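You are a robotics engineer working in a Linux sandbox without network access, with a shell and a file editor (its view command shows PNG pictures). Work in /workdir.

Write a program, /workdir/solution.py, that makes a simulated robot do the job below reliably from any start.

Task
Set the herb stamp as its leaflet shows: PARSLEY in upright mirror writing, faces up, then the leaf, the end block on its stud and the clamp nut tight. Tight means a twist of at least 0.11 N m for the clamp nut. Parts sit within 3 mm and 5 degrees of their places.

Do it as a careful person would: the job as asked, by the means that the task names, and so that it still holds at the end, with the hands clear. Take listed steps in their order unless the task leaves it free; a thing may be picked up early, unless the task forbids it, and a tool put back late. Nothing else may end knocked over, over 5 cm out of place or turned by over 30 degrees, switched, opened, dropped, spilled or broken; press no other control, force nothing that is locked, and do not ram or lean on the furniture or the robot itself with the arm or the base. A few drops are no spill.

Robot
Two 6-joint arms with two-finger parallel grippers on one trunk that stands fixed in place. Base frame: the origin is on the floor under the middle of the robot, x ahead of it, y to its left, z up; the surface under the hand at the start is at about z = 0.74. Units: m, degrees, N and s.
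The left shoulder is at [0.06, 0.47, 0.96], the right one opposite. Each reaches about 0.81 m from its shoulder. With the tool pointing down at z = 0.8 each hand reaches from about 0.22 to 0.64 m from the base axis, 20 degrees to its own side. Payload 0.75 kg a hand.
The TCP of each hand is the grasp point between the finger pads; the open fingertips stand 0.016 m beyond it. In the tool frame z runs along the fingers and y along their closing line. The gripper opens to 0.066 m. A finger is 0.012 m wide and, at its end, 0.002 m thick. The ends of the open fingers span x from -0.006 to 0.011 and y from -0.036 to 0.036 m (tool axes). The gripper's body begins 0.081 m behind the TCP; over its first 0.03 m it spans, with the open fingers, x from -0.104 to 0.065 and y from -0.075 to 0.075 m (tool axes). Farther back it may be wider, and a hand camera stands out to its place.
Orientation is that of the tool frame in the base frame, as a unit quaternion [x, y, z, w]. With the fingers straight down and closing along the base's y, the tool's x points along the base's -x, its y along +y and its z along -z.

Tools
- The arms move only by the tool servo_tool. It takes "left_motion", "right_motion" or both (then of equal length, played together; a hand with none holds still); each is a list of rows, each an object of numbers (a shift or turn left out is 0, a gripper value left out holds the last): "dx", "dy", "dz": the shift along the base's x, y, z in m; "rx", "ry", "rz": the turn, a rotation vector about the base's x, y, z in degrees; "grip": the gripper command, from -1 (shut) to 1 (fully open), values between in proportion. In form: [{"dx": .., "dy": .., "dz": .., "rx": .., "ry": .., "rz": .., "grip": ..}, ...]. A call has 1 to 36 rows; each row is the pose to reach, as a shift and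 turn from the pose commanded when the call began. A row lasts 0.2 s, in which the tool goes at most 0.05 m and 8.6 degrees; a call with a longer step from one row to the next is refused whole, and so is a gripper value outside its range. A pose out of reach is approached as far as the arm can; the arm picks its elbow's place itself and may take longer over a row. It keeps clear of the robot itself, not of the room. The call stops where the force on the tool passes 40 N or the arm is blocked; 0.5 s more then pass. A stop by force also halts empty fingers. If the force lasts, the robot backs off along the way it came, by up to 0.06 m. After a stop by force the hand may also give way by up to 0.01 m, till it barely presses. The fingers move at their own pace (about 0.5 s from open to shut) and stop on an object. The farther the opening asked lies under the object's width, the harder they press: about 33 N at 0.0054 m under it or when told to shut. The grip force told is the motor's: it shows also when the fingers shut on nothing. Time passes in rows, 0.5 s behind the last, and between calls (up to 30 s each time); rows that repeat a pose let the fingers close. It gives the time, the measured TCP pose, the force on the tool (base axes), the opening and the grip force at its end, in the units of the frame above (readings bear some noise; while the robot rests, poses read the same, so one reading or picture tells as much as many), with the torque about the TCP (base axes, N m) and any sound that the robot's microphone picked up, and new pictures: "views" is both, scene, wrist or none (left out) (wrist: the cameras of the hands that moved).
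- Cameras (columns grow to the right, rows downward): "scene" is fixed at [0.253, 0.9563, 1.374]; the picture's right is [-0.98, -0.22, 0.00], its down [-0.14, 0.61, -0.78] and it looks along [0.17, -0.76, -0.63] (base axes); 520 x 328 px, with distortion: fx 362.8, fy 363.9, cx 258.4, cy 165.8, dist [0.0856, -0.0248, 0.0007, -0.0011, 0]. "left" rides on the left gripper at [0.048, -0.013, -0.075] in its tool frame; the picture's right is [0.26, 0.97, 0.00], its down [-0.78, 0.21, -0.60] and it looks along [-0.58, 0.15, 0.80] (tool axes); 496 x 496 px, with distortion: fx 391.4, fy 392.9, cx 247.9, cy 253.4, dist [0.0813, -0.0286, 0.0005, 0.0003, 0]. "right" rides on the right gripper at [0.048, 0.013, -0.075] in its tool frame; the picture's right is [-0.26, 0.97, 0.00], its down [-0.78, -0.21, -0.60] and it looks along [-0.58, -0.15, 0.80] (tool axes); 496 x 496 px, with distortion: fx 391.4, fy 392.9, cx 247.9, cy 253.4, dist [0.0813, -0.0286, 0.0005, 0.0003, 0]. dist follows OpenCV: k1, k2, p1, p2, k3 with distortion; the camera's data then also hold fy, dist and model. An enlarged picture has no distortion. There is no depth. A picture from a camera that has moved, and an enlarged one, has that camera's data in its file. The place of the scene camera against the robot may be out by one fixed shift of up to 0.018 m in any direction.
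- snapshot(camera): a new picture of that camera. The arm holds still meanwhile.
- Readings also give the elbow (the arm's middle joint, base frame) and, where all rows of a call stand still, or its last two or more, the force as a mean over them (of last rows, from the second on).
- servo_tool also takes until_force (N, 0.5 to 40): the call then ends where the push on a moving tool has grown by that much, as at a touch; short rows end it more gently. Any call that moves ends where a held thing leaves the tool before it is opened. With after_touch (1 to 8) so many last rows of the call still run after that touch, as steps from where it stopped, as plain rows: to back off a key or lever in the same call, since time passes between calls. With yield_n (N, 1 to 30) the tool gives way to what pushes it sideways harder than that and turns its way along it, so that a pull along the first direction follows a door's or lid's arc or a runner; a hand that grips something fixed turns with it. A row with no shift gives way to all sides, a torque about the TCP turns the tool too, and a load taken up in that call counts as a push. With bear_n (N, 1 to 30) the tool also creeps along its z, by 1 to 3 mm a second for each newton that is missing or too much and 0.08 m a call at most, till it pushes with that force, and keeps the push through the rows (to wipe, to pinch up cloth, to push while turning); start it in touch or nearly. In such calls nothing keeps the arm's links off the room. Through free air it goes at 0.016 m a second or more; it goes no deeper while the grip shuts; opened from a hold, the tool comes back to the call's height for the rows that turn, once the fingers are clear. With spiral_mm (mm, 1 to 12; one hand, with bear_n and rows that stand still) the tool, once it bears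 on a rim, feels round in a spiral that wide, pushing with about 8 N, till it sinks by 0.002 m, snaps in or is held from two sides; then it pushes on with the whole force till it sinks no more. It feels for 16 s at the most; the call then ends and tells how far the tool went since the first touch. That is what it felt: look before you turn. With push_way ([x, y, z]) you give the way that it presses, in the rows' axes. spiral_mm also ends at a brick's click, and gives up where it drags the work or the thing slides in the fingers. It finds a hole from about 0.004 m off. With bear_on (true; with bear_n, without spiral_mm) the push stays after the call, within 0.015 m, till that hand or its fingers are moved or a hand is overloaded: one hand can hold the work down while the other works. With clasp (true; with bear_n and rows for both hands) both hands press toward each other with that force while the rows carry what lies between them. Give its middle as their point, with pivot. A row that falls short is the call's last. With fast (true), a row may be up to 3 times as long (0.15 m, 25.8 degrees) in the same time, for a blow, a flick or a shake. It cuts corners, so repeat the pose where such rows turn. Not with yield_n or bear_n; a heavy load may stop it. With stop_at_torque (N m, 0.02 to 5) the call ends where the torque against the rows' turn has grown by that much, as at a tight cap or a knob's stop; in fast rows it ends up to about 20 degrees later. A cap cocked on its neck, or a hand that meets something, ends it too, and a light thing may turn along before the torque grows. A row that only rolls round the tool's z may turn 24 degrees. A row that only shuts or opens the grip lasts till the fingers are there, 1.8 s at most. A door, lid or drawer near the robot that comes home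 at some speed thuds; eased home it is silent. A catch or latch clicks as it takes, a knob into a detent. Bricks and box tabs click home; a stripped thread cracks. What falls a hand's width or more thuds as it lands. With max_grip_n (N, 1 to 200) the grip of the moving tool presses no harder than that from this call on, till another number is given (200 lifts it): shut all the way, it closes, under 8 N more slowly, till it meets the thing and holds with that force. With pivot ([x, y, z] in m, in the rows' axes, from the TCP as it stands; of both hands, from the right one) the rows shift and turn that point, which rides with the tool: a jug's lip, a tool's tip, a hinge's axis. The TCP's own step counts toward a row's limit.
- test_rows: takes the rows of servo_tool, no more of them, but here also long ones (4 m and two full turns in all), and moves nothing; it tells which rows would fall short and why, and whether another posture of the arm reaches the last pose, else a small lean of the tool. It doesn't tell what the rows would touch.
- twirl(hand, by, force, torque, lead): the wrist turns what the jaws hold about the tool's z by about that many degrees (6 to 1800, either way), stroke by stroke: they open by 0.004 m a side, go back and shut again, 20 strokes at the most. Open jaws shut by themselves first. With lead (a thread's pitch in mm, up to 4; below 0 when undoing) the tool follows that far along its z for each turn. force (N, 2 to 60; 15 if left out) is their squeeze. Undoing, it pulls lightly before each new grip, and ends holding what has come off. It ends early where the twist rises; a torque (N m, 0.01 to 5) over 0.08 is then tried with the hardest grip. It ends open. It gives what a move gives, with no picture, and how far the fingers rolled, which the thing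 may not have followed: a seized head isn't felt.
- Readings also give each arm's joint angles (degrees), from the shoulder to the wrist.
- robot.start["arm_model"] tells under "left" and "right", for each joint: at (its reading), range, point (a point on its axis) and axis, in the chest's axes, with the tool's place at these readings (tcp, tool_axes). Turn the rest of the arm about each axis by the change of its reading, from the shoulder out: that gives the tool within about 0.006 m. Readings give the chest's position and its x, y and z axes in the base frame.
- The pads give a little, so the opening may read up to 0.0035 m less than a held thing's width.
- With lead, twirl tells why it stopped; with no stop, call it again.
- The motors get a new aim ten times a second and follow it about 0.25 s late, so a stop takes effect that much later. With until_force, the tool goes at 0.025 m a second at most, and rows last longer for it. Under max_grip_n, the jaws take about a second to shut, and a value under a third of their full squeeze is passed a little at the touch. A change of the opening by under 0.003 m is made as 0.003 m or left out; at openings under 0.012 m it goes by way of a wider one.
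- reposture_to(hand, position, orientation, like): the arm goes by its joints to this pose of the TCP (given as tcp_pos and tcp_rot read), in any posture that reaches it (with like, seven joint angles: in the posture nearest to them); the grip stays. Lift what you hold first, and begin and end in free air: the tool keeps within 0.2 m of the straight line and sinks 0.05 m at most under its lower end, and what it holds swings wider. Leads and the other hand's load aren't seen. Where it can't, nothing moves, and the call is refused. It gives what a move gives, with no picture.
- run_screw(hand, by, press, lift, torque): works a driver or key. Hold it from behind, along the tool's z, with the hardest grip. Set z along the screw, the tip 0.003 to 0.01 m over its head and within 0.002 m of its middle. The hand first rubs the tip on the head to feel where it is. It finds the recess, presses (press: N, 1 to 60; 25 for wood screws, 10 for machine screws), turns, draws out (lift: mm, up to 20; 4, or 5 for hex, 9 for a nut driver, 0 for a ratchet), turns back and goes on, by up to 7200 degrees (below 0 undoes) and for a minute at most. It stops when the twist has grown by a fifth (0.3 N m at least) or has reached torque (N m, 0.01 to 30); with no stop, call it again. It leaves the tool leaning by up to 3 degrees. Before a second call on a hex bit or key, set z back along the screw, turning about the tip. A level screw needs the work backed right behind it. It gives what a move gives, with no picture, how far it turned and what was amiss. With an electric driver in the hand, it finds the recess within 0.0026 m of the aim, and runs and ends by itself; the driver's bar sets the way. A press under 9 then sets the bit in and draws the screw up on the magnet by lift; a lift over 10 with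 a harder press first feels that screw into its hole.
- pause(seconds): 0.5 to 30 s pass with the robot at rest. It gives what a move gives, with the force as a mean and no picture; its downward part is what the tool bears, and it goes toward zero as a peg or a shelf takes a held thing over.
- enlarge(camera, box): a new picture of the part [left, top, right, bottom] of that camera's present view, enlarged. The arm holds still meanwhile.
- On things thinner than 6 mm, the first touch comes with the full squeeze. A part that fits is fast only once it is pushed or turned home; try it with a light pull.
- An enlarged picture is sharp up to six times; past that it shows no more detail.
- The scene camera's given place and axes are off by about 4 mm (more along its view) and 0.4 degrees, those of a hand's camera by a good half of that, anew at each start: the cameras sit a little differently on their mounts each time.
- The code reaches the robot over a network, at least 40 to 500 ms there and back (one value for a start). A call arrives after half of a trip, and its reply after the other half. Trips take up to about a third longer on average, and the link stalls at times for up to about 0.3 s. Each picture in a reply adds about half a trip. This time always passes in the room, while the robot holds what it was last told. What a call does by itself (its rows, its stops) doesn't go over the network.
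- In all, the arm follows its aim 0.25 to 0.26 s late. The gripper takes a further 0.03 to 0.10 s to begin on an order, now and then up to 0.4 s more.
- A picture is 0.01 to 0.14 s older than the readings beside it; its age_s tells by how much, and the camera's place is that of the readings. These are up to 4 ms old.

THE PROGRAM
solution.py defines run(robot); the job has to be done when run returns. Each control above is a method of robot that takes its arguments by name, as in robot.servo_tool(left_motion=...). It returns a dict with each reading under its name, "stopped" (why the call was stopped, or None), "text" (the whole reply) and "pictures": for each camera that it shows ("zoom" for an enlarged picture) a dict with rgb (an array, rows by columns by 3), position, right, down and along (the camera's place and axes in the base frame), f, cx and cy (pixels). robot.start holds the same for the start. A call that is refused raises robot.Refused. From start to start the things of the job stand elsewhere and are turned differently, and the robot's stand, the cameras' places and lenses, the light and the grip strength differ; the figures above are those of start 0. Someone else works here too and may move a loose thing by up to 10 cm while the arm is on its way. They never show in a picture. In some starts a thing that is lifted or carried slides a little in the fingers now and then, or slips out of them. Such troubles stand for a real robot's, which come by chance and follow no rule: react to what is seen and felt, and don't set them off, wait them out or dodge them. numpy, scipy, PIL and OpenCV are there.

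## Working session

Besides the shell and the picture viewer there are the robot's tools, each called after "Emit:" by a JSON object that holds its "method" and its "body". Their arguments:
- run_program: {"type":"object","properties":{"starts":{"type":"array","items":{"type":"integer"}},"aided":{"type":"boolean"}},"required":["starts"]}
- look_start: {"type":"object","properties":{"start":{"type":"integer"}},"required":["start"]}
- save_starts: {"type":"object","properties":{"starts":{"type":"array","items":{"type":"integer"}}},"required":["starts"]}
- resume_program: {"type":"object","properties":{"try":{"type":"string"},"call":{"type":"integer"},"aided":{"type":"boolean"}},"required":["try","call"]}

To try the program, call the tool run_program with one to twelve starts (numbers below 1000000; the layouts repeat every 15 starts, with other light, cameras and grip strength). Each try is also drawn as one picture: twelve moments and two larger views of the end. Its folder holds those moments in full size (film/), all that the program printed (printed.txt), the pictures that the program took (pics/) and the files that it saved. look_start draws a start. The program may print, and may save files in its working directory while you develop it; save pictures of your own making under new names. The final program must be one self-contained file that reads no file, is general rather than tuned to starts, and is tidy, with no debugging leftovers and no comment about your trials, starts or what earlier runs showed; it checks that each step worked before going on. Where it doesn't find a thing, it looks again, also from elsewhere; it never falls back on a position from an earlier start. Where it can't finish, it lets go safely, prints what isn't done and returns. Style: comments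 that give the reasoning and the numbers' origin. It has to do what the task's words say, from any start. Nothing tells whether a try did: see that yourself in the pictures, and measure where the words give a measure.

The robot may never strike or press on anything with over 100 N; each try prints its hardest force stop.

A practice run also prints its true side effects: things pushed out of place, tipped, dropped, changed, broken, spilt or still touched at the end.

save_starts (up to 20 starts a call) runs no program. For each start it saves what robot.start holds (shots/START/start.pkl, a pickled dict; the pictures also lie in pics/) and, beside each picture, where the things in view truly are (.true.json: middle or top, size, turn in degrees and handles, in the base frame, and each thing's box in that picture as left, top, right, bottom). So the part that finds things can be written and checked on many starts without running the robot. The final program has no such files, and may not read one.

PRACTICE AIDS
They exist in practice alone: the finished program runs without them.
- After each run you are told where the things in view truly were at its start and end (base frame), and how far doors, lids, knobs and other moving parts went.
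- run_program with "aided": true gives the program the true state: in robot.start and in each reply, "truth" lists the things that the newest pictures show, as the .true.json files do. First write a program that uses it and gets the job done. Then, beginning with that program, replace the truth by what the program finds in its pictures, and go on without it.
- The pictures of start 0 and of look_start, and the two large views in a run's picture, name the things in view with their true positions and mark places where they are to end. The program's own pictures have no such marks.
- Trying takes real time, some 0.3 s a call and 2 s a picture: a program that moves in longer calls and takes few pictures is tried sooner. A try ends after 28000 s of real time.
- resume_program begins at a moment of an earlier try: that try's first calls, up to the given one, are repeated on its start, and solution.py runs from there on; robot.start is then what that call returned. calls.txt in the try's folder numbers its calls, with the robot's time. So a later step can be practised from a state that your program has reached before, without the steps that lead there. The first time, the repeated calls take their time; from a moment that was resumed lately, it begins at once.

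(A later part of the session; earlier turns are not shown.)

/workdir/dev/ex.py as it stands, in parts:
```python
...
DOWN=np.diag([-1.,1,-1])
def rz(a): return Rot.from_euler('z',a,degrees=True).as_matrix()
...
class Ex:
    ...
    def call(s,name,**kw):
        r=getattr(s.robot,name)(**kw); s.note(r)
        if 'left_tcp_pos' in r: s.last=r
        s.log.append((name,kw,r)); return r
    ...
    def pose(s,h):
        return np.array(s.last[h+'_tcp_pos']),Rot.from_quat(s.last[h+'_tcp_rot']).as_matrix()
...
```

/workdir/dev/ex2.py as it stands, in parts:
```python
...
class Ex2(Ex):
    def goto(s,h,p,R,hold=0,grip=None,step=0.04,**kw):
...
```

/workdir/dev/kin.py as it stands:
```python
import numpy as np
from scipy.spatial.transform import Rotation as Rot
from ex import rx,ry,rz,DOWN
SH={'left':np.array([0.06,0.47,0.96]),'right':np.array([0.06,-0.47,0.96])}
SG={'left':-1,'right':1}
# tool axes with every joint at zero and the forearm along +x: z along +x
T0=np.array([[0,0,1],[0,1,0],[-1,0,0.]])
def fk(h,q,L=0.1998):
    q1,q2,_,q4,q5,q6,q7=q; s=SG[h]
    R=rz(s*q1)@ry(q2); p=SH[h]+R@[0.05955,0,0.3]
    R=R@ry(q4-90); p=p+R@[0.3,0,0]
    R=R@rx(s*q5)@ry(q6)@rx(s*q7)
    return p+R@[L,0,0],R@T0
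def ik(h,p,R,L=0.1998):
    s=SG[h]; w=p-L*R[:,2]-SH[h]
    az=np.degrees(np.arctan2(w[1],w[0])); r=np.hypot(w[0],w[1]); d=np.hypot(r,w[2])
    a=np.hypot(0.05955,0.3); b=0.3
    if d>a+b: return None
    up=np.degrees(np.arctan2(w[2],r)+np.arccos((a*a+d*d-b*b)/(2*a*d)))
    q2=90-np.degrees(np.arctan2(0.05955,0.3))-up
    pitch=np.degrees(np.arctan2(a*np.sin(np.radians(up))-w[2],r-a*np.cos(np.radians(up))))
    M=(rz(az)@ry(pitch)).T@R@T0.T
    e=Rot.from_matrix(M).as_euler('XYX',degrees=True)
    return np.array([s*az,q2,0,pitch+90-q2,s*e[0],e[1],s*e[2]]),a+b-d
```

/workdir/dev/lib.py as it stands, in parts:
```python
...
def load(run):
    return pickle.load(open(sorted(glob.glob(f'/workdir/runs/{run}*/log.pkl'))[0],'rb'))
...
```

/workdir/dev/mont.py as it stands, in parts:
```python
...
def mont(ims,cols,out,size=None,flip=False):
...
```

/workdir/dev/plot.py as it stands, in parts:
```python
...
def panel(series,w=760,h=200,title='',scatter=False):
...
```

```bash
cd /workdir; cat dev/ex.py dev/mont.py dev/t3.py dev/plot.py; cat solution.py; cat shots/0/pics/*scene.true.json 2>/dev/null | head -c 3000; ls shots/0 shots/0/pics
```

```text
# exploring helpers (development only)
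import numpy as np, cv2, pickle, os
from scipy.spatial.transform import Rotation as Rot
DOWN=np.diag([-1.,1,-1])
def rz(a): return Rot.from_euler('z',a,degrees=True).as_matrix()
def ry(a): return Rot.from_euler('y',a,degrees=True).as_matrix()
def rx(a): return Rot.from_euler('x',a,degrees=True).as_matrix()
class Ex:
    def __init__(s,robot):
        s.robot=robot; s.last=robot.start; s.log=[('start',{},robot.start)]; s.truth={}
        s.note(robot.start)
        s.mount={}
        for h in ('left','right'):
            if h in robot.start['pictures']:
                p,R=s.pose(h); c=robot.start['pictures'][h]
                s.mount[h]=(R.T@(c['position']-p), R.T@np.array([c['right'],c['down'],c['along']]).T)
    def note(s,r):
        for t in r.get('truth') or []: s.truth[t['name']]=t
    def call(s,name,**kw):
        r=getattr(s.robot,name)(**kw); s.note(r)
        if 'left_tcp_pos' in r: s.last=r
        s.log.append((name,kw,r)); return r
    def save(s): pickle.dump(s.log,open('log.pkl','wb'))
    def pose(s,h):
        return np.array(s.last[h+'_tcp_pos']),Rot.from_quat(s.last[h+'_tcp_rot']).as_matrix()
    def rows(s,d,rv,grip=None,step=0.03,hold=0):
        d=np.array(d,float); rv=np.array(rv,float)
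        n=int(max(1,np.ceil(np.linalg.norm(d)/step),np.ceil(np.linalg.norm(rv)/7)))
        out=[]
        for i in list(range(1,n+1))+[n]*hold:
            a=d*i/n; b=rv*i/n
            r=dict(dx=a[0],dy=a[1],dz=a[2],rx=b[0],ry=b[1],rz=b[2])
            if grip is not None: r['grip']=grip
            out.append({k:float(v) for k,v in r.items()})
        return out
    def rel(s,h,d,rv=(0,0,0),grip=None,step=0.03,hold=0,**kw):
        return s.call('servo_tool',**{h+'_motion':s.rows(d,rv,grip,step,hold)},**kw)
    def goto(s,h,p,R,**kw):
        p0,R0=s.pose(h)
        return s.rel(h,np.array(p)-p0,Rot.from_matrix(R@R0.T).as_rotvec(degrees=True),**kw)
    def view(s,h,target,dist,yaw,tilt,**kw):
        """camera aimed at target from dist; tilt>0 leans the fingers back so that the camera looks more steeply down"""
        R=rz(yaw)@ry(tilt)@DOWN
        mp,mR=s.mount[h]
        cam=np.array(target)-dist*(R@mR)[:,2]
        return s.goto(h,cam-R@mp,R,**kw)
    def zoom(s,h,cx,cy,half):
        return s.call('enlarge',camera=h,box=[int(cx-half),int(cy-half),int(cx+half),int(cy+half)])
import sys,cv2,numpy as np,glob
def mont(ims,cols,out,size=None,flip=False):
    ims=[i[::-1,::-1] if flip else i for i in ims]
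    if size: ims=[cv2.resize(i,(size,int(round(size*i.shape[0]/i.shape[1]))),interpolation=cv2.INTER_AREA) for i in ims]
    h=max(i.shape[0] for i in ims); w=max(i.shape[1] for i in ims)
    rows=(len(ims)+cols-1)//cols
    M=np.zeros((rows*h,cols*w,3),np.uint8)
    for k,i in enumerate(ims):
        if i.ndim==2: i=np.dstack([i]*3)
        M[k//cols*h:k//cols*h+i.shape[0],k%cols*w:k%cols*w+i.shape[1]]=i
    cv2.imwrite(out,M)
if __name__=='__main__':
    run,cols,size=sys.argv[1],int(sys.argv[2]),int(sys.argv[3])
    ims=[]
    for n in sys.argv[4:]:
        f=sorted(glob.glob(f'/workdir/runs/{run}*/pics/{int(n):03d}_*.png'))
        f=[x for x in f if 'scene' not in x] or f
        i=cv2.imread(f[0])
        if 'scene' not in f[0]: i=i[::-1,::-1].copy()
        cv2.putText(i,n,(5,20),0,0.7,(0,255,0),2); ims.append(i)
    mont(ims,cols,'/workdir/tmp/m.png',size)
import pickle,cv2,numpy as np,sys
from mont import mont
log=pickle.load(open(f'/workdir/runs/{sys.argv[1]}/log.pkl','rb'))
ims=[]
for n,kw,r in log[1:]:
    for k,c in (r.get('pictures') or {}).items():
        im=c['rgb'][::-1,::-1,::-1].copy(); cv2.putText(im,str(len(ims)),(5,25),0,1,(0,255,0),2); ims.append(im)
a,b=int(sys.argv[2]),int(sys.argv[3])
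mont(ims[a:b],int(sys.argv[4]),'/workdir/tmp/m.png',int(sys.argv[5]))
import cv2,numpy as np
def panel(series,w=760,h=200,title='',scatter=False):
    im=np.full((h,w,3),255,np.uint8)
    xs=np.concatenate([np.asarray(s[0],float) for s in series]); ys=np.concatenate([np.asarray(s[1],float) for s in series])
    x0,x1,y0,y1=xs.min(),xs.max()+1e-9,np.nanmin(ys),np.nanmax(ys)+1e-9
    f=lambda x,y:(int(50+(x-x0)/(x1-x0)*(w-60)),int(h-15-(y-y0)/(y1-y0)*(h-30)))
    for y in np.linspace(y0,y1,5):
        cv2.line(im,f(x0,y),f(x1,y),(225,225,225),1); cv2.putText(im,'%.2f'%y,(0,f(x0,y)[1]+4),0,0.38,(0,0,0),1)
    if y0<0<y1: cv2.line(im,f(x0,0),f(x1,0),(120,120,120),1)
    cv2.putText(im,'%s  x:%.2f..%.2f'%(title,x0,x1),(60,11),0,0.42,(0,0,0),1)
    for (x,y),c in zip(series,[(255,0,0),(0,0,255),(0,150,0),(200,0,200),(0,160,200),(90,90,90)]*3):
        p=[f(a,b) for a,b in zip(x,y) if np.isfinite(b)]
        if not scatter: cv2.polylines(im,[np.array(p)],False,c,1,cv2.LINE_AA)
        for q in p: cv2.circle(im,q,2,c,-1)
    return im
import sys; sys.path.insert(0,'/workdir/dev')
from ex2 import *
def run(robot):
    e=Ex2(robot)
    def look(h,x,y,dist=0.36):
        az=np.degrees(np.arctan2(y-SH[h][1],x-SH[h][0]))
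        for lean in (14,20,26,32,38,44):
            for k in (0,0.3,0.6,1):
                p,R=e.campose(h,[x,y,0.74],dist,az*k,lean)
                q=ik(h,p,R)
                if e.ok(h,p,R) and q[1]>0.02 and p[0]<0.6:
                    e.goto(h,p,R,hold=2,views='wrist'); return
        print('no view',h,x,y)
    e.goto('left',[0.35,0.45,1.0],DOWN)
    for x,y in [(0.40,0.0),(0.60,-0.05),(0.60,-0.25),(0.40,-0.18),(0.40,-0.36)]: look('right',x,y)
    for x,y in [(0.40,0.54),(0.66,0.52),(0.66,0.34),(0.62,0.16),(0.40,0.18),(0.40,0.36)]: look('left',x,y)
    rng=np.random.default_rng(int(abs(robot.start['left_tcp_pos'][0])*1e4))
    # close views of the parts from random sides, with an enlargement each
    names=[n for n in e.truth if n in('stamp holder','end block','clamp nut') or ('block' in n and e.truth[n]['tilt'])]
    names+=list(rng.choice([n for n in e.truth if 'letter' in n and 'block' in n],2,replace=False))
    for n in names:
        c=np.array(e.truth[n]['centre']); h='left' if c[1]>0 else 'right'
        o='right' if h=='left' else 'left'
        if abs(e.pose(o)[0][1])<0.3: e.goto(o,[0.33,0.4 if o=='left' else -0.4,1.02],DOWN)
        az=np.degrees(np.arctan2(c[1]-SH[h][1],c[0]-SH[h][0]))
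        for rep in range(3 if (n=='stamp holder' or e.truth[n]['tilt']) else 1):
          for k in range(200):
            p,R=e.campose(h,c,rng.uniform(0.2,0.26) if n=='stamp holder' else rng.uniform(0.17,0.22),az+rng.uniform(-150,150),rng.uniform(15,50))
            if e.ok(h,p,R) and p[0]<0.62 and p[2]>0.81 and (p[2]>0.9 or p[1]>e.truth['letter board']['centre'][1]-0.58):
                e.goto(h,e.pose(h)[0]*[1,1,0]+[0,0,max(0.93,e.pose(h)[0][2])],e.pose(h)[1])
                e.goto(h,[p[0],p[1],max(p[2],0.93)],R)
                e.goto(h,p,R,hold=2,views='wrist'); e.log.append(('note',n,{}))
                if n!='stamp holder': e.zoom(h,248,253,90)
                break
    e.save()
{"time_s": 0.0, "things": [{"name": "stamp holder", "centre": [0.312, 0.169, 0.758], "size": [0.206, 0.038, 0.035], "yaw": -68.0, "tilt": 0, "foot_top_z": [0.74, 0.775], "box": [289, 136, 323, 188]}, {"name": "letter e block", "centre": [0.596, 0.322, 0.755], "size": [0.017, 0.022, 0.03], "yaw": 114.0, "tilt": 0, "foot_top_z": [0.74, 0.769], "box": [179, 173, 190, 187]}, {"name": "letter s block", "centre": [0.563, 0.14, 0.755], "size": [0.017, 0.022, 0.03], "yaw": 133.0, "tilt": 0, "foot_top_z": [0.74, 0.769], "box": [214, 134, 224, 146]}, {"name": "letter a block", "centre": [0.551, 0.321, 0.755], "size": [0.017, 0.022, 0.03], "yaw": -51.0, "tilt": 0, "foot_top_z": [0.74, 0.769], "box": [196, 175, 208, 189]}, {"name": "letter p block", "centre": [0.635, 0.216, 0.762], "size": [0.017, 0.022, 0.03], "yaw": -150.0, "tilt": 0, "foot_top_z": [0.747, 0.776], "box": [181, 144, 190, 158]}, {"name": "leaf block", "centre": [0.503, 0.617, 0.755], "size": [0.017, 0.022, 0.03], "yaw": -22.0, "tilt": 0, "foot_top_z": [0.74, 0.769], "box": [163, 281, 181, 302]}, {"name": "letter y block", "centre":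 [0.432, 0.089, 0.755], "size": [0.017, 0.022, 0.03], "yaw": 146.0, "tilt": 0, "foot_top_z": [0.74, 0.769], "box": [262, 129, 272, 142]}, {"name": "letter r block", "centre": [0.489, 0.276, 0.755], "size": [0.017, 0.022, 0.03], "yaw": 113.0, "tilt": 0, "foot_top_z": [0.74, 0.769], "box": [226, 167, 236, 180]}, {"name": "letter l block", "centre": [0.538, 0.21, 0.755], "size": [0.017, 0.022, 0.03], "yaw": -138.0, "tilt": 0, "foot_top_z": [0.74, 0.769], "box": [216, 150, 225, 163]}, {"name": "end block", "centre": [0.481, 0.178, 0.748], "size": [0.052, 0.022, 0.016], "yaw": 108.0, "tilt": 0, "foot_top_z": [0.74, 0.756], "box": [238, 146, 248, 162]}, {"name": "clamp nut", "centre": [0.496, -0.024, 0.746], "size": [0.026, 0.026, 0.012], "yaw": -22.0, "tilt": 0, "foot_top_z": [0.74, 0.752], "box": [250, 113, 258, 120]}, {"name": "letter t block", "centre": [0.539, 0.429, 0.763], "size": [0.017, 0.022, 0.03], "yaw": -90.0, "tilt": 0, "foot_top_z": [0.748, 0.777], "box": [184, 204, 197, 219]}, {"name": "letter f block", "centre": [0.487, 0.513, 0.763], "size": [0.017, 0.022, 0.03], "yaw": -90.0, "tilt": 0, "foot_top_z": [0.748, 0.777], "box": [193, 237, 207, 253]}, {"name": "letter board", "centre": [0.539, 0.45, 0.746], "size": [0.176, 0.16, 0.013], "yaw": -90.0, "tilt": 0, "foot_top_z": [0.74, 0.753], "box": [136, 190, 233, 265]}, {"name": "letter v block", "centre": [0.591, 0.387, 0.763], "size": [0.017, 0.022, 0.03], "yaw": -90.0, "tilt": 0, "foot_top_z": [0.748, 0.777], "box": [169, 188, 182, 202]}, {"name": "thumb nut", "centre": [0.444, -0.12, 0.747], "size": [0.028, 0.028, 0.015], "yaw": -90.0, "tilt": 0, "foot_top_z": [0.74, 0.755], "box": [272, 99, 280, 106]}]}shots/0:
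pics
start.pkl

shots/0/pics:
000_left.json
000_left.png
000_left.true.json
000_right.json
000_right.png
000_right.true.json
000_scene.json
000_scene.png
000_scene.true.json
```

View /workdir/start0/pics/000_scene.png

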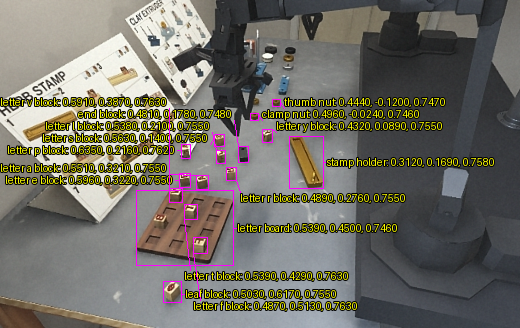

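```bash
cd /workdir; cat dev/t2.py; python3 - <<'E'
import pickle
r=pickle.load(open('shots/0/start.pkl','rb'))
print(r.keys()); print(r['text'][:3000])
log=pickle.load(open('runs/006_start14/log.pkl','rb'))
n,kw,r=log[5]
print(n,r.keys()); print(r['text'])
print(r['left_tcp_rot'],r['left_joint angles'])
E
```

```text
import pickle,sys
from kin import *
from plot import *
from mont import mont
from scipy.optimize import least_squares
def track(log,x,h='left'):
    r=log[0][2]; p=np.array(r[h+'_tcp_pos'])+x[:3]/1000; R=Rot.from_rotvec(x[3:],degrees=True).as_matrix()@Rot.from_quat(r[h+'_tcp_rot']).as_matrix()
    out=[]
    for n,kw,r in log[1:]:
        if n!='servo_tool': continue
        if h+'_motion' in kw:
            w=kw[h+'_motion'][-1]
            p=p+[w['dx'],w['dy'],w['dz']]; R=Rot.from_rotvec([w['rx'],w['ry'],w['rz']],degrees=True).as_matrix()@R
        k=ik(h,p,R); m=ik(h,np.array(r[h+'_tcp_pos']),Rot.from_quat(r[h+'_tcp_rot']).as_matrix())
        if k is None or m is None: out.append((0,np.zeros(7),np.zeros(7))); continue
        out.append((r['time_s'],k[0],m[0]))
    return np.array([o[0] for o in out]),np.array([o[1] for o in out]),np.array([o[2] for o in out])
if __name__=='__main__':
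  ims=[]
  for run in ['006_start14','005_start14','005_start8','004_start0']:
    log=pickle.load(open(f'/workdir/runs/{run}/log.pkl','rb'))
    def res(x):
        t,qc,qm=track(log,x); return (qc-qm).ravel()
    x=least_squares(res,np.zeros(6),loss='soft_l1',diff_step=None,x_scale=1).x
    print(run,np.round(x,2),log[0][2]['left_tcp_rot'],np.round(Rot.from_matrix(DOWN@Rot.from_quat(log[0][2]['left_tcp_rot']).as_matrix().T).as_rotvec(degrees=True),2))
    t,qc,qm=track(log,x); n=np.arange(len(t))
    if run[:3]=='006' or run=='005_start8':
      for j in (0,1,3,4,5,6):
        dq=np.diff(qc[:,j],prepend=qc[0,j])
        ims.append(panel([(np.arcsinh(dq*2),(qc-qm)[:,j])],w=380,title='cmd-meas q%d vs asinh step'%(j+1),scatter=True))
  mont(ims,3,'/workdir/tmp/m.png')
dict_keys(['stopped', 'text', 'time_s', 'left_tcp_pos', 'left_tcp_rot', 'left_wrist_force', 'left_torque', 'left_gripper_width', 'left_grasp_force', 'left_joint angles', 'left_elbow', 'right_tcp_pos', 'right_tcp_rot', 'right_wrist_force', 'right_torque', 'right_gripper_width', 'right_grasp_force', 'right_joint angles', 'right_elbow', 'chest position', 'chest axes', 'pictures', 'arm_model'])
time_s: 0.0
left_tcp_pos: [0.4311, 0.3683, 0.9836]
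left_tcp_rot: [0.001, 1.0, 0.003, -0.01]
left_wrist_force: [0.4, -0.5, 0.5]
left_torque: [0.01, 0.0, -0.02]
left_gripper_width: 0.066
left_grasp_force: 0.0
left_joint angles: [15.3, 7.2, 0.0, 95.7, 0.0, 78.4, 15.2]
left_elbow: [0.1528, 0.4448, 1.2499]
right_tcp_pos: [0.3448, -0.0698, 1.0145]
right_tcp_rot: [-0.004, 1.0, -0.01, -0.008]
right_wrist_force: [0.9, 0.7, -0.3]
right_torque: [-0.01, -0.02, -0.01]
right_gripper_width: 0.066
right_grasp_force: 0.1
right_joint angles: [54.5, 28.8, 0.0, 57.3, 0.1, 95.3, 54.1]
right_elbow: [0.174, -0.3101, 1.1941]
chest position: [-0.0001, 0.0001, 0.9601]
chest axes: [[1.0, 0.0004, 0.0], [-0.0004, 1.0, 0.0], [0.0, 0.0, 1.0]]
servo_tool dict_keys(['stopped', 'text', 'time_s', 'left_tcp_pos', 'left_tcp_rot', 'left_wrist_force', 'left_mean force', 'left_torque', 'left_gripper_width', 'left_grasp_force', 'left_joint angles', 'left_elbow', 'right_tcp_pos', 'right_tcp_rot', 'right_wrist_force', 'right_mean force', 'right_torque', 'right_gripper_width', 'right_grasp_force', 'right_joint angles', 'right_elbow', "left joints allow a turn about the tool's z of", 'chest position', 'chest axes', 'truth', 'pictures'])
time_s: 8.8
left_tcp_pos: [0.3859, 0.2849, 0.7712]
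left_tcp_rot: [0.183, 0.983, 0.003, -0.004]
left_wrist_force: [0.0, 1.2, 1.7]
left_mean force: [0.06, -0.18, 0.64]
left_torque: [-0.01, 0.01, -0.01]
left_gripper_width: 0.0461
left_grasp_force: 0.1
left_joint angles: [29.7, 26.3, 0.0, 114.3, -0.4, 40.0, 8.8]
left_elbow: [0.222, 0.3781, 1.203]
right_tcp_pos: [0.3496, -0.2447, 1.033]
right_tcp_rot: [-0.004, 1.0, -0.006, -0.008]
right_wrist_force: [1.0, 1.5, 0.7]
right_mean force: [1.96, 2.01, 0.01]
right_torque: [0.01, 0.0, 0.0]
right_gripper_width: 0.066
right_grasp_force: 0.0
right_joint angles: [37.9, 2.4, 0.0, 92.3, 0.0, 86.4, 37.4]
right_elbow: [0.1171, -0.4258, 1.2569]
left joints allow a turn about the tool's z of: [180.0, -160.0]
chest position: [0.0, 0.0, 0.9599]
chest axes: [[1.0, 0.0, 0.0], [0.0, 1.0, 0.0], [0.0, 0.0, 1.0]]
[0.183, 0.983, 0.003, -0.004] [29.7, 26.3, 0.0, 114.3, -0.4, 40.0, 8.8]
```

```bash
cd /workdir; python3 - <<'E'
import sys; sys.path.insert(0,'dev')
from mont import mont
import cv2
mont([cv2.imread(f'shots/{s}/pics/000_scene.png') for s in (1,3,6,7,9,12)],3,'tmp/m.png')
E
```

```text
(no output)
```

View /workdir/tmp/m.png

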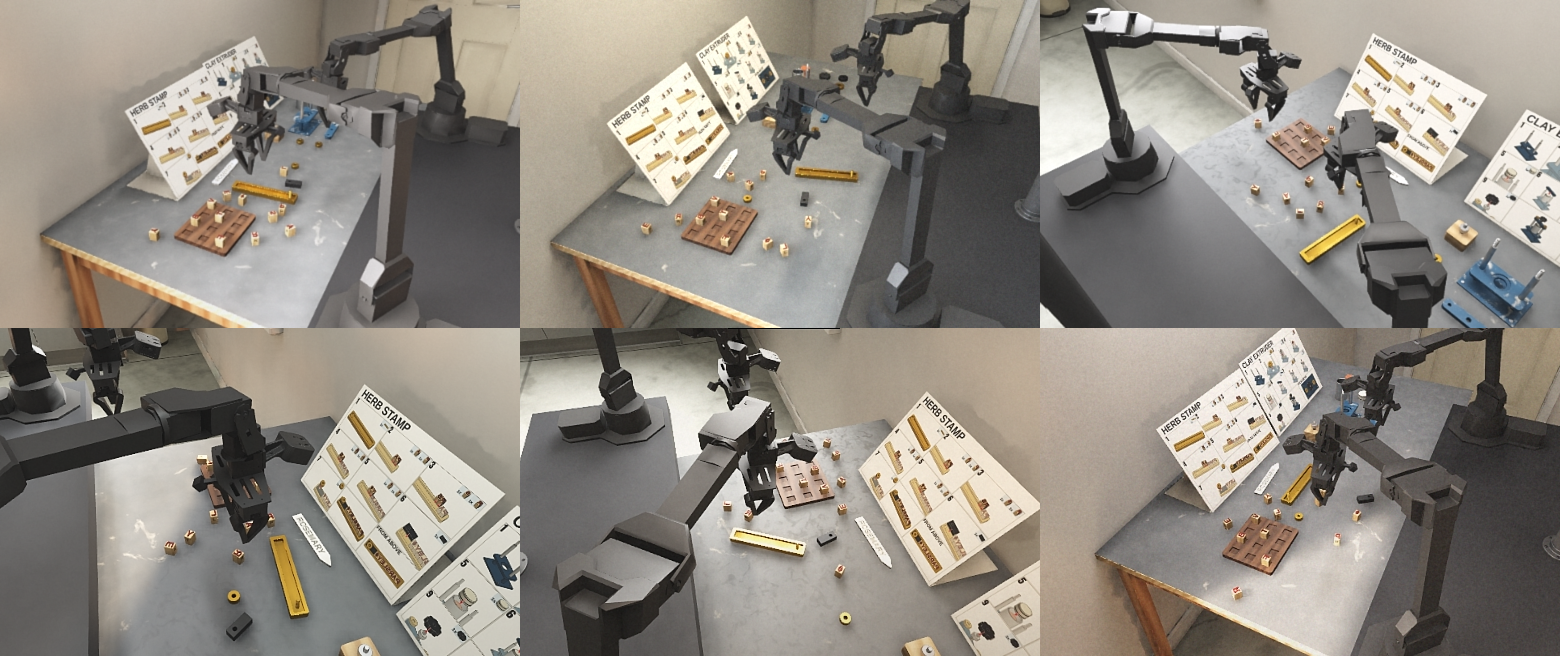

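```bash
cd /workdir; cat > solution.py <<'E'
import sys; sys.path.insert(0,'/workdir/dev')
from ex2 import *
def run(robot):
    e=Ex2(robot); h='left'; rec=[]
    e.goto('right',[0.33,-0.4,1.0],DOWN)
    cmd=[e.pose(h)[0]+[0,0,0.003],DOWN.copy()]
    def send(poses,tag):
        p0,R0=cmd; rows=[]
        for p,R in poses:
            rows.append(dict(zip(['dx','dy','dz','rx','ry','rz'],map(float,[*(p-p0),*Rot.from_matrix(R@R0.T).as_rotvec(degrees=True)]))))
        cmd[0],cmd[1]=poses[-1]
        r=e.call('servo_tool',left_motion=rows)
        rec.append((tag,r['time_s'],ik(h,*cmd)[0],ik(h,*e.pose(h))[0],np.array(r['left_joint angles']),cmd[0].copy(),e.pose(h)[0],r['stopped']))
    def sendq(qs,tag): send([fk(h,q) for q in qs],tag)
    def go(p,R):
        q0=ik(h,*cmd)[0]; q1=ik(h,np.array(p),R)[0]; n=int(np.abs(q1-q0).max()/3)+2
        sendq([q0+(q1-q0)*t for t in np.arange(1,n+1)/n],'go'); return q1
    one=np.array([1,1,0,1,1,1,1.])
    q=go([0.28,0.05,0.86],rz(-90)@DOWN)
    for d,n,rows in ((0.1,22,1),(-0.1,26,1),(0.1,26,4),(-0.04,50,1)):
        for i in range(n):
            sendq([q+one*d*(k+1)/rows for k in range(rows)],'ramp%g_%d'%(d,rows)); q=q+one*d
    for i in range(4): sendq([q]*10,'rest')
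    rng=np.random.default_rng(0)
    W=np.array([.35,.7,0,.65,.2,.3,.35])
    for kind in range(3):
      for i in range(8):
        q=q+one*rng.normal(0,0.3,7)
        if kind==0: amp=[a*s for a in np.linspace(2.0,0.6,9) for s in (1,-1)]
        if kind==1: amp=[a*s for a in np.linspace(1.6,0.6,8) for s in (1,1,-1,-1)]
        if kind==2: amp=[a*s for a in np.linspace(2.5,0.3,17) for s in (1,-1)]
        sendq([q+W*a for a in amp]+[q],'dither%d'%kind)
    pickle.dump(rec,open('rec.pkl','wb'))
E
```

```text
(no output)
```

Emit:
{"method": "run_program", "body": {"starts": [0]}}

```text
start 0: the program crashed; ended at 239 s after 147 calls; force stops 0; side effects: none; picture: runs/008_start0/film.png
truly, at the start (base frame, m): stamp holder middle [0.312, 0.169, 0.758], turned -68.0 degrees; letter e block middle [0.596, 0.322, 0.755], turned 114.0 degrees; letter s block middle [0.563, 0.14, 0.755], turned 133.0 degrees; letter a block middle [0.551, 0.321, 0.755], turned -51.0 degrees; letter p block middle [0.635, 0.216, 0.762], turned -150.0 degrees; leaf block middle [0.503, 0.617, 0.755], turned -22.0 degrees; letter y block middle [0.432, 0.089, 0.755], turned 146.0 degrees; letter r block middle [0.489, 0.276, 0.755], turned 113.0 degrees; letter l block middle [0.538, 0.21, 0.755], turned -138.0 degrees; end block middle [0.481, 0.178, 0.748], turned 108.0 degrees; clamp nut middle [0.496, -0.024, 0.746], turned -22.0 degrees; letter t block middle [0.539, 0.429, 0.763], turned -90.0 degrees; letter f block middle [0.487, 0.513, 0.763], turned -90.0 degrees; letter board middle [0.539, 0.45, 0.746], turned -90.0 degrees; letter v block middle [0.591, 0.387, 0.763], turned -90.0 degrees; thumb nut middle [0.444, -0.12, 0.747], turned -90.0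 degrees
truly, at the end (base frame, m): stamp holder middle [0.312, 0.169, 0.758], turned -68.0 degrees; letter e block middle [0.596, 0.322, 0.755], turned 114.0 degrees; letter s block middle [0.563, 0.14, 0.755], turned 133.0 degrees; letter a block middle [0.551, 0.321, 0.755], turned -51.0 degrees; letter p block middle [0.635, 0.216, 0.762], turned -150.0 degrees; leaf block middle [0.503, 0.617, 0.755], turned -22.0 degrees; letter y block middle [0.432, 0.089, 0.755], turned 146.0 degrees; letter r block middle [0.489, 0.276, 0.755], turned 113.0 degrees; letter l block middle [0.538, 0.21, 0.755], turned -138.0 degrees; end block middle [0.481, 0.178, 0.748], turned 108.0 degrees; clamp nut middle [0.496, -0.024, 0.746], turned -22.0 degrees; thumb nut middle [0.444, -0.12, 0.747], turned -90.0 degrees; ribbon die middle [0.449, -0.41, 0.747], turned -90.0 degrees; clover die middle [0.459, -0.49, 0.747], turned -90.0 degrees; thumb nut middle [0.514, -0.11, 0.747], turned -90.0 degrees; bridge bar middle [0.439, -0.255, 0.746], turned -87.0 degrees
Traceback (most recent call last):
  File "solution.py", line 32, in run
    sendq([q+W*a for a in amp]+[q],'dither%d'%kind)
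    ~~~~~^^^^^^^^^^^^^^^^^^^^^^^^^^^^^^^^^^^^^^^^^^
  File "solution.py", line 14, in sendq
    def sendq(qs,tag): send([fk(h,q) for q in qs],tag)
                       ~~~~^^^^^^^^^^^^^^^^^^^^^^^^^^^
  File "solution.py", line 12, in send
    r=e.call('servo_tool',left_motion=rows)
  File "/workdir/dev/ex.py", line 20, in call
    r=getattr(s.robot,name)(**kw); s.note(r)
Refused: row 2 steps farther than a row can; nothing moved
```

```bash
cd /workdir; python3 - <<'E'
s=open('solution.py').read()
s=s.replace("r=e.call('servo_tool',left_motion=rows)","r=e.call('servo_tool',left_motion=rows,fast=tag.startswith('dither'))")
s=s.replace("        sendq([q+W*a","        pickle.dump(rec,open('rec.pkl','wb'))\n        sendq([q+W*a")
s=s.replace("W=np.array([.35,.7,0,.65,.2,.3,.35])","W=np.array([.35,.7,0,-.65,.2,.3,.35])")
open('solution.py','w').write(s)
E
```

```text
(no output)
```

Emit:
{"method": "run_program", "body": {"starts": [0], "aided": true}}

```text
start 0: the program ran to its end; ended at 300 s after 154 calls; force stops 0; side effects: none; picture: runs/009_start0/film.png
truly, at the start (base frame, m): stamp holder middle [0.312, 0.169, 0.758], turned -68.0 degrees; letter e block middle [0.596, 0.322, 0.755], turned 114.0 degrees; letter s block middle [0.563, 0.14, 0.755], turned 133.0 degrees; letter a block middle [0.551, 0.321, 0.755], turned -51.0 degrees; letter p block middle [0.635, 0.216, 0.762], turned -150.0 degrees; leaf block middle [0.503, 0.617, 0.755], turned -22.0 degrees; letter y block middle [0.432, 0.089, 0.755], turned 146.0 degrees; letter r block middle [0.489, 0.276, 0.755], turned 113.0 degrees; letter l block middle [0.538, 0.21, 0.755], turned -138.0 degrees; end block middle [0.481, 0.178, 0.748], turned 108.0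 degrees; clamp nut middle [0.496, -0.024, 0.746], turned -22.0 degrees; letter t block middle [0.539, 0.429, 0.763], turned -90.0 degrees; letter f block middle [0.487, 0.513, 0.763], turned -90.0 degrees; letter board middle [0.539, 0.45, 0.746], turned -90.0 degrees; letter v block middle [0.591, 0.387, 0.763], turned -90.0 degrees; thumb nut middle [0.444, -0.12, 0.747], turned -90.0 degrees
truly, at the end (base frame, m): stamp holder middle [0.312, 0.169, 0.758], turned -68.0 degrees; letter e block middle [0.596, 0.322, 0.755], turned 114.0 degrees; letter s block middle [0.563, 0.14, 0.755], turned 133.0 degrees; letter a block middle [0.551, 0.321, 0.755], turned -51.0 degrees; letter p block middle [0.635, 0.216, 0.762], turned -150.0 degrees; leaf block middle [0.503, 0.617, 0.755], turned -22.0 degrees; letter y block middle [0.432, 0.089, 0.755], turned 146.0 degrees; letter r block middle [0.489, 0.276, 0.755], turned 113.0 degrees; letter l block middle [0.538, 0.21, 0.755], turned -138.0 degrees; end block middle [0.481, 0.178, 0.748], turned 108.0 degrees; clamp nut middle [0.496, -0.024, 0.746], turned -22.0 degrees; thumb nut middle [0.444, -0.12, 0.747], turned -90.0 degrees; ribbon die middle [0.449, -0.41, 0.747], turned -90.0 degrees; clover die middle [0.459, -0.49, 0.747], turned -90.0 degrees; thumb nut middle [0.514, -0.11, 0.747], turned -90.0 degrees; bridge bar middle [0.439, -0.255, 0.746], turned -87.0 degrees
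```

```bash
cd /workdir/dev; cat > t6.py <<'E'
import pickle,sys
from plot import *
from mont import mont
rec=pickle.load(open(f'/workdir/runs/{sys.argv[1]}/rec.pkl','rb'))
qc=np.array([r[2] for r in rec]); qm=np.array([r[3] for r in rec]); n=np.arange(len(rec))
ims=[]
for j in (0,1,3,4,5,6):
    ims.append(panel([(n,qc[:,j]-qc[0,j]),(n,qm[:,j]-qc[0,j]),(n,qc[:,j]-qm[:,j])],w=760,h=300,title='q%d'%(j+1)))
mont(ims,2,'/workdir/tmp/m.png')
np.set_printoptions(suppress=True,linewidth=200)
for r in rec:
    if r[0].startswith('dither') or r[0]=='rest': print(r[0],r[1],(r[2]-r[3]).round(2),((r[5]-r[6])*1000).round(1),r[7])
print(qc[0])
E
python3 t6.py 009_start0
```

```text
rest 135.5 [-0.16 -1.48  0.    0.03 -0.11 -1.11  0.22] [ 4.5 -5.  11.8] None
rest 138.2 [-0.17 -1.48  0.    0.11  0.05 -1.11  0.14] [ 3.9 -4.8 11.5] None
rest 140.9 [-0.1  -1.47  0.    0.2  -0.07 -1.18  0.26] [ 3.6 -4.6 11. ] None
rest 143.6 [-0.12 -1.4   0.    0.18 -0.03 -1.12  0.23] [ 3.5 -4.4 10.5] None
dither0 148.1 [ 0.28 -1.    0.   -0.04  0.02 -1.01  0.64] [ 0.5 -6.1  8.3] None
dither0 152.5 [ 0.19 -1.06  0.   -0.17  0.04 -0.72  0.53] [ 1.  -5.6  9.5] None
dither0 157.0 [ 0.2  -1.02  0.   -0.08 -0.04 -0.68  0.47] [ 0.8 -4.8  8.8] None
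dither0 161.5 [ 0.17 -1.17  0.    0.17  0.11 -0.96  0.35] [ 0.5 -4.7  8.8] None
dither0 166.0 [ 0.19 -0.98  0.   -0.01 -0.01 -1.03  0.44] [ 1.1 -5.5  8.1] None
dither0 170.5 [ 0.26 -1.1   0.   -0.01 -0.09 -1.22  0.6 ] [ 1.2 -6.4  9. ] None
dither0 175.0 [ 0.18 -0.9   0.    0.21 -0.03 -0.79  0.33] [ 0.2 -3.4  6.4] None
dither0 179.5 [ 0.19 -1.19  0.    0.23  0.07 -0.66  0.44] [-0.2 -3.6  8.7] None
dither1 186.8 [ 0.15 -0.96  0.    0.06  0.05 -0.72  0.42] [ 0.5 -4.1  7.7] None
dither1 194.1 [ 0.2  -0.81  0.    0.07 -0.06 -0.82  0.66] [ 0.5 -4.2  6.2] None
dither1 201.4 [ 0.06 -0.89  0.    0.22  0.08 -0.9   0.33] [ 1.  -3.5  6.3] None
dither1 208.7 [ 0.22 -1.01  0.    0.35 -0.03 -0.74  0.34] [-0.5 -2.9  6.7] None
dither1 216.0 [ 0.14 -0.79  0.   -0.08  0.19 -0.79  0.28] [ 0.6 -5.   6.8] None
dither1 223.3 [ 0.2  -0.75  0.   -0.06  0.06 -0.96  0.29] [ 0.6 -5.4  6.3] None
dither1 230.6 [ 0.24 -0.89  0.   -0.06 -0.07 -0.77  0.55] [ 0.6 -5.   7.5] None
dither1 237.8 [ 0.12 -0.76  0.   -0.45 -0.   -0.59  0.22] [ 1.9 -5.8  8.3] None
dither2 245.6 [ 0.13 -0.92  0.    0.13  0.03 -0.97  0.41] [ 1.  -4.3  7. ] None
dither2 253.2 [ 0.29 -0.88  0.   -0.04  0.05 -0.86  0.53] [-0.  -5.4  7.4] None
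dither2 260.9 [ 0.26 -0.92  0.    0.07  0.02 -1.05  0.42] [ 0.3 -5.4  7.2] None
dither2 268.6 [ 0.24 -0.88  0.    0.14  0.06 -0.76  0.68] [-0.3 -4.   6.6] None
dither2 276.3 [ 0.14 -0.89  0.    0.2  -0.01 -0.75  0.32] [ 0.4 -3.3  6.4] None
dither2 284.0 [ 0.24 -0.88  0.   -0.17 -0.02 -0.73  0.32] [ 0.6 -5.4  8.1] None
dither2 291.7 [ 0.17 -0.97  0.    0.01  0.18 -0.85  0.16] [ 0.3 -5.   8.1] None
dither2 299.4 [ 0.21 -0.83  0.   -0.06 -0.05 -0.7   0.43] [ 0.5 -4.5  7.2] None
[ 62.35402464  30.40414767   0.          85.02218619   0.          64.57366614 -27.64597536]
```

View /workdir/tmp/m.png

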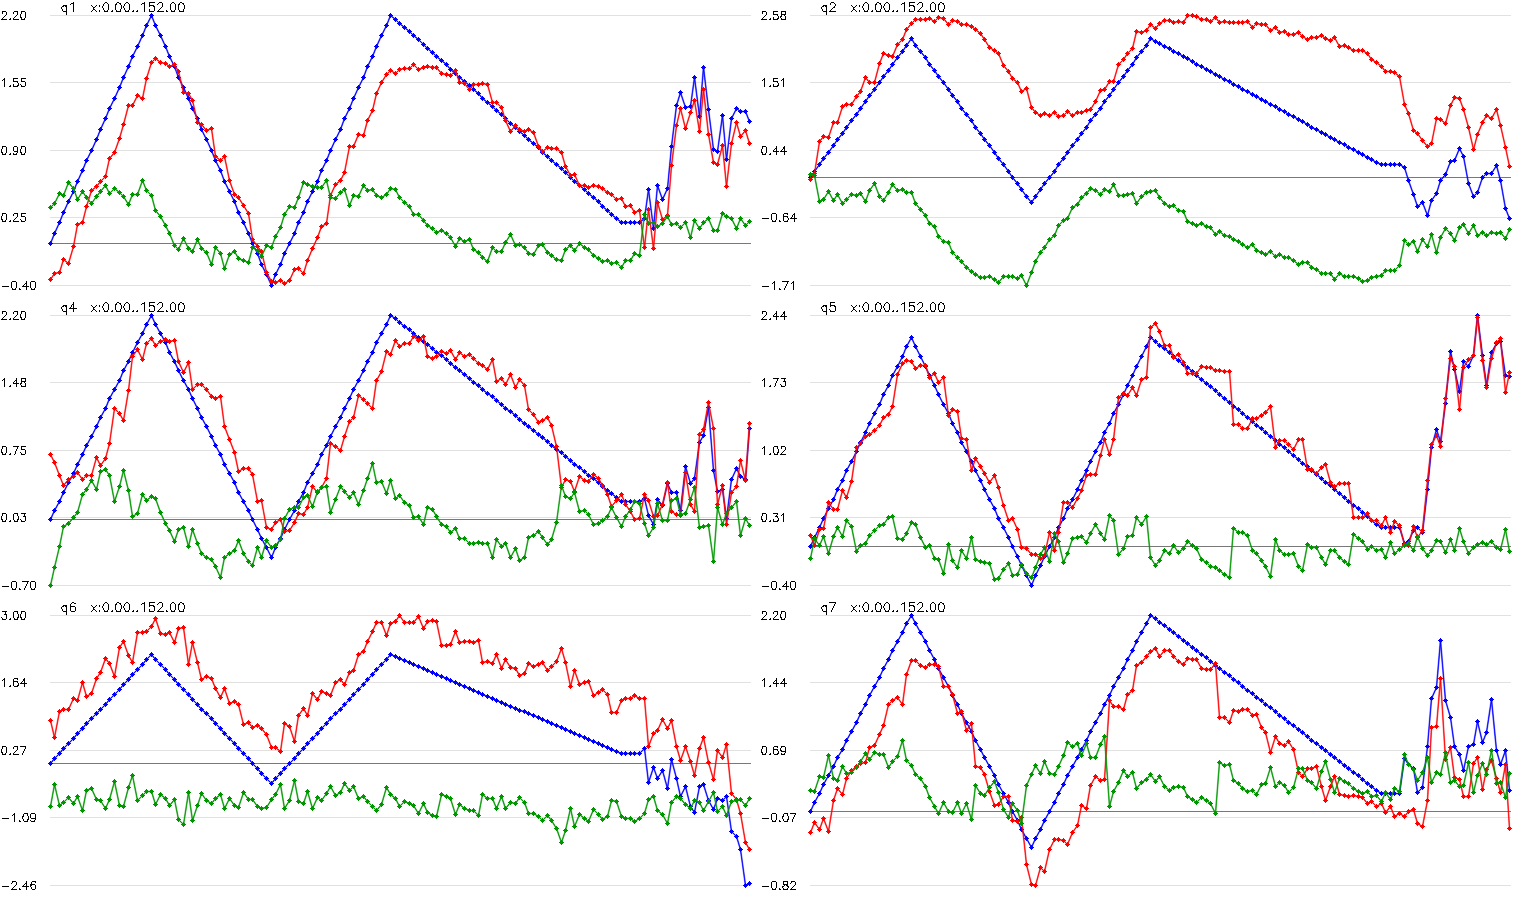

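```bash
cd /workdir/dev; cat > t6.py <<'E'
import pickle,sys
from plot import *
from mont import mont
from kin import *
rec=pickle.load(open(f'/workdir/runs/{sys.argv[1]}/rec.pkl','rb'))
qc=np.array([r[2] for r in rec]); qm=np.array([r[4] for r in rec]); n=np.arange(len(rec))
pm=np.array([r[6] for r in rec])*1000; pc=np.array([r[5] for r in rec])*1000; pf=np.array([fk('left',q)[0] for q in qm])*1000
ims=[]
for j in (0,1,3,4,5,6):
    ims.append(panel([(n,qc[:,j]-qc[0,j]),(n,qm[:,j]-qc[0,j]),(n,qc[:,j]-qm[:,j])],w=760,h=220,title='q%d'%(j+1)))
for j in range(3): ims.append(panel([(n,pc[:,j]-pm[:,j]),(n,pf[:,j]-pm[:,j])],w=760,h=220,title='xyz'[j]))
mont(ims,2,'/workdir/tmp/m.png')
np.set_printoptions(suppress=True,linewidth=200)
for r in rec[-30:]:
    print(r[0],r[1],(r[2]-r[4]).round(2),(r[6]*1000).round(1),r[7])
E
python3 t6.py 009_start0
```

```text
ramp-0.04_1 131.9 [-0.21 -1.56  0.    0.06  0.04 -0.89  0.19] [272.4  55.3 844.2] None
ramp-0.04_1 132.8 [-0.25 -1.6   0.    0.02  0.   -1.13  0.15] [271.9  56.3 844.5] None
rest 135.5 [-0.15 -1.5   0.    0.12  0.   -1.13  0.25] [272.5  55.9 845.6] None
rest 138.2 [-0.15 -1.5   0.    0.12  0.   -1.13  0.25] [273.1  55.7 845.9] None
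rest 140.9 [-0.15 -1.5   0.    0.12  0.   -1.13  0.25] [273.4  55.5 846.4] None
rest 143.6 [-0.15 -1.4   0.    0.22  0.   -1.13  0.25] [273.5  55.3 846.9] None
dither0 148.1 [ 0.29 -1.04  0.   -0.05  0.04 -1.02  0.55] [276.4  57.5 849.3] None
dither0 152.5 [ 0.18 -1.15  0.   -0.13  0.05 -0.82  0.48] [275.6  52.5 850.7] None
dither0 157.0 [ 0.2  -1.07  0.   -0.03  0.08 -0.8   0.54] [278.1  53.1 853.7] None
dither0 161.5 [ 0.21 -1.17  0.    0.24  0.1  -1.03  0.36] [275.1  51.8 854. ] None
dither0 166.0 [ 0.17 -1.    0.    0.08  0.06 -1.06  0.43] [275.5  53.4 854.5] None
dither0 170.5 [ 0.28 -1.1   0.   -0.08 -0.1  -1.14  0.58] [273.5  53.  854.1] None
dither0 175.0 [ 0.19 -0.96  0.    0.22 -0.06 -0.75  0.22] [269.4  49.6 855.2] None
dither0 179.5 [ 0.18 -1.05  0.    0.02  0.14 -0.54  0.34] [266.9  47.  852.1] None
dither1 186.8 [ 0.11 -0.95  0.    0.12  0.11 -0.79  0.46] [266.5  45.5 852.3] None
dither1 194.1 [ 0.16 -0.75  0.    0.1   0.   -0.8   0.6 ] [264.9  48.7 850.7] None
dither1 201.4 [ 0.08 -0.94  0.    0.21  0.05 -0.9   0.4 ] [263.7  45.3 849.9] None
dither1 208.7 [ 0.26 -0.93  0.    0.27 -0.04 -0.71  0.38] [263.6  44.  849.1] None
dither1 216.0 [ 0.17 -0.84  0.   -0.04  0.13 -0.8   0.39] [264.1  51.7 845.6] None
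dither1 223.3 [ 0.24 -0.77  0.   -0.07  0.14 -0.95  0.32] [259.5  50.3 846.8] None
dither1 230.6 [ 0.24 -0.99  0.    0.03 -0.01 -0.88  0.58] [262.8  51.2 847.7] None
dither1 237.8 [ 0.16 -0.8   0.   -0.35  0.01 -0.65  0.31] [266.2  48.9 851.8] None
dither2 245.6 [ 0.14 -0.94  0.    0.23  0.04 -1.03  0.46] [266.3  46.4 853.8] None
dither2 253.2 [ 0.29 -0.91  0.   -0.05  0.11 -0.97  0.53] [265.7  47.3 851.2] None
dither2 260.9 [ 0.26 -0.93  0.    0.04  0.09 -1.09  0.34] [270.   48.  852.2] None
dither2 268.6 [ 0.26 -0.93  0.    0.16  0.14 -0.9   0.61] [266.8  44.7 850.9] None
dither2 276.3 [ 0.16 -0.9   0.    0.17  0.04 -0.81  0.34] [264.8  43.9 849.5] None
dither2 284.0 [ 0.22 -0.85  0.   -0.21  0.06 -0.77  0.28] [265.6  44.5 850.3] None
dither2 291.7 [ 0.22 -0.99  0.    0.06  0.21 -0.99  0.24] [268.5  41.5 854.2] None
dither2 299.4 [ 0.23 -0.95  0.    0.1  -0.01 -0.86  0.39] [267.7  44.  853.8] None
```

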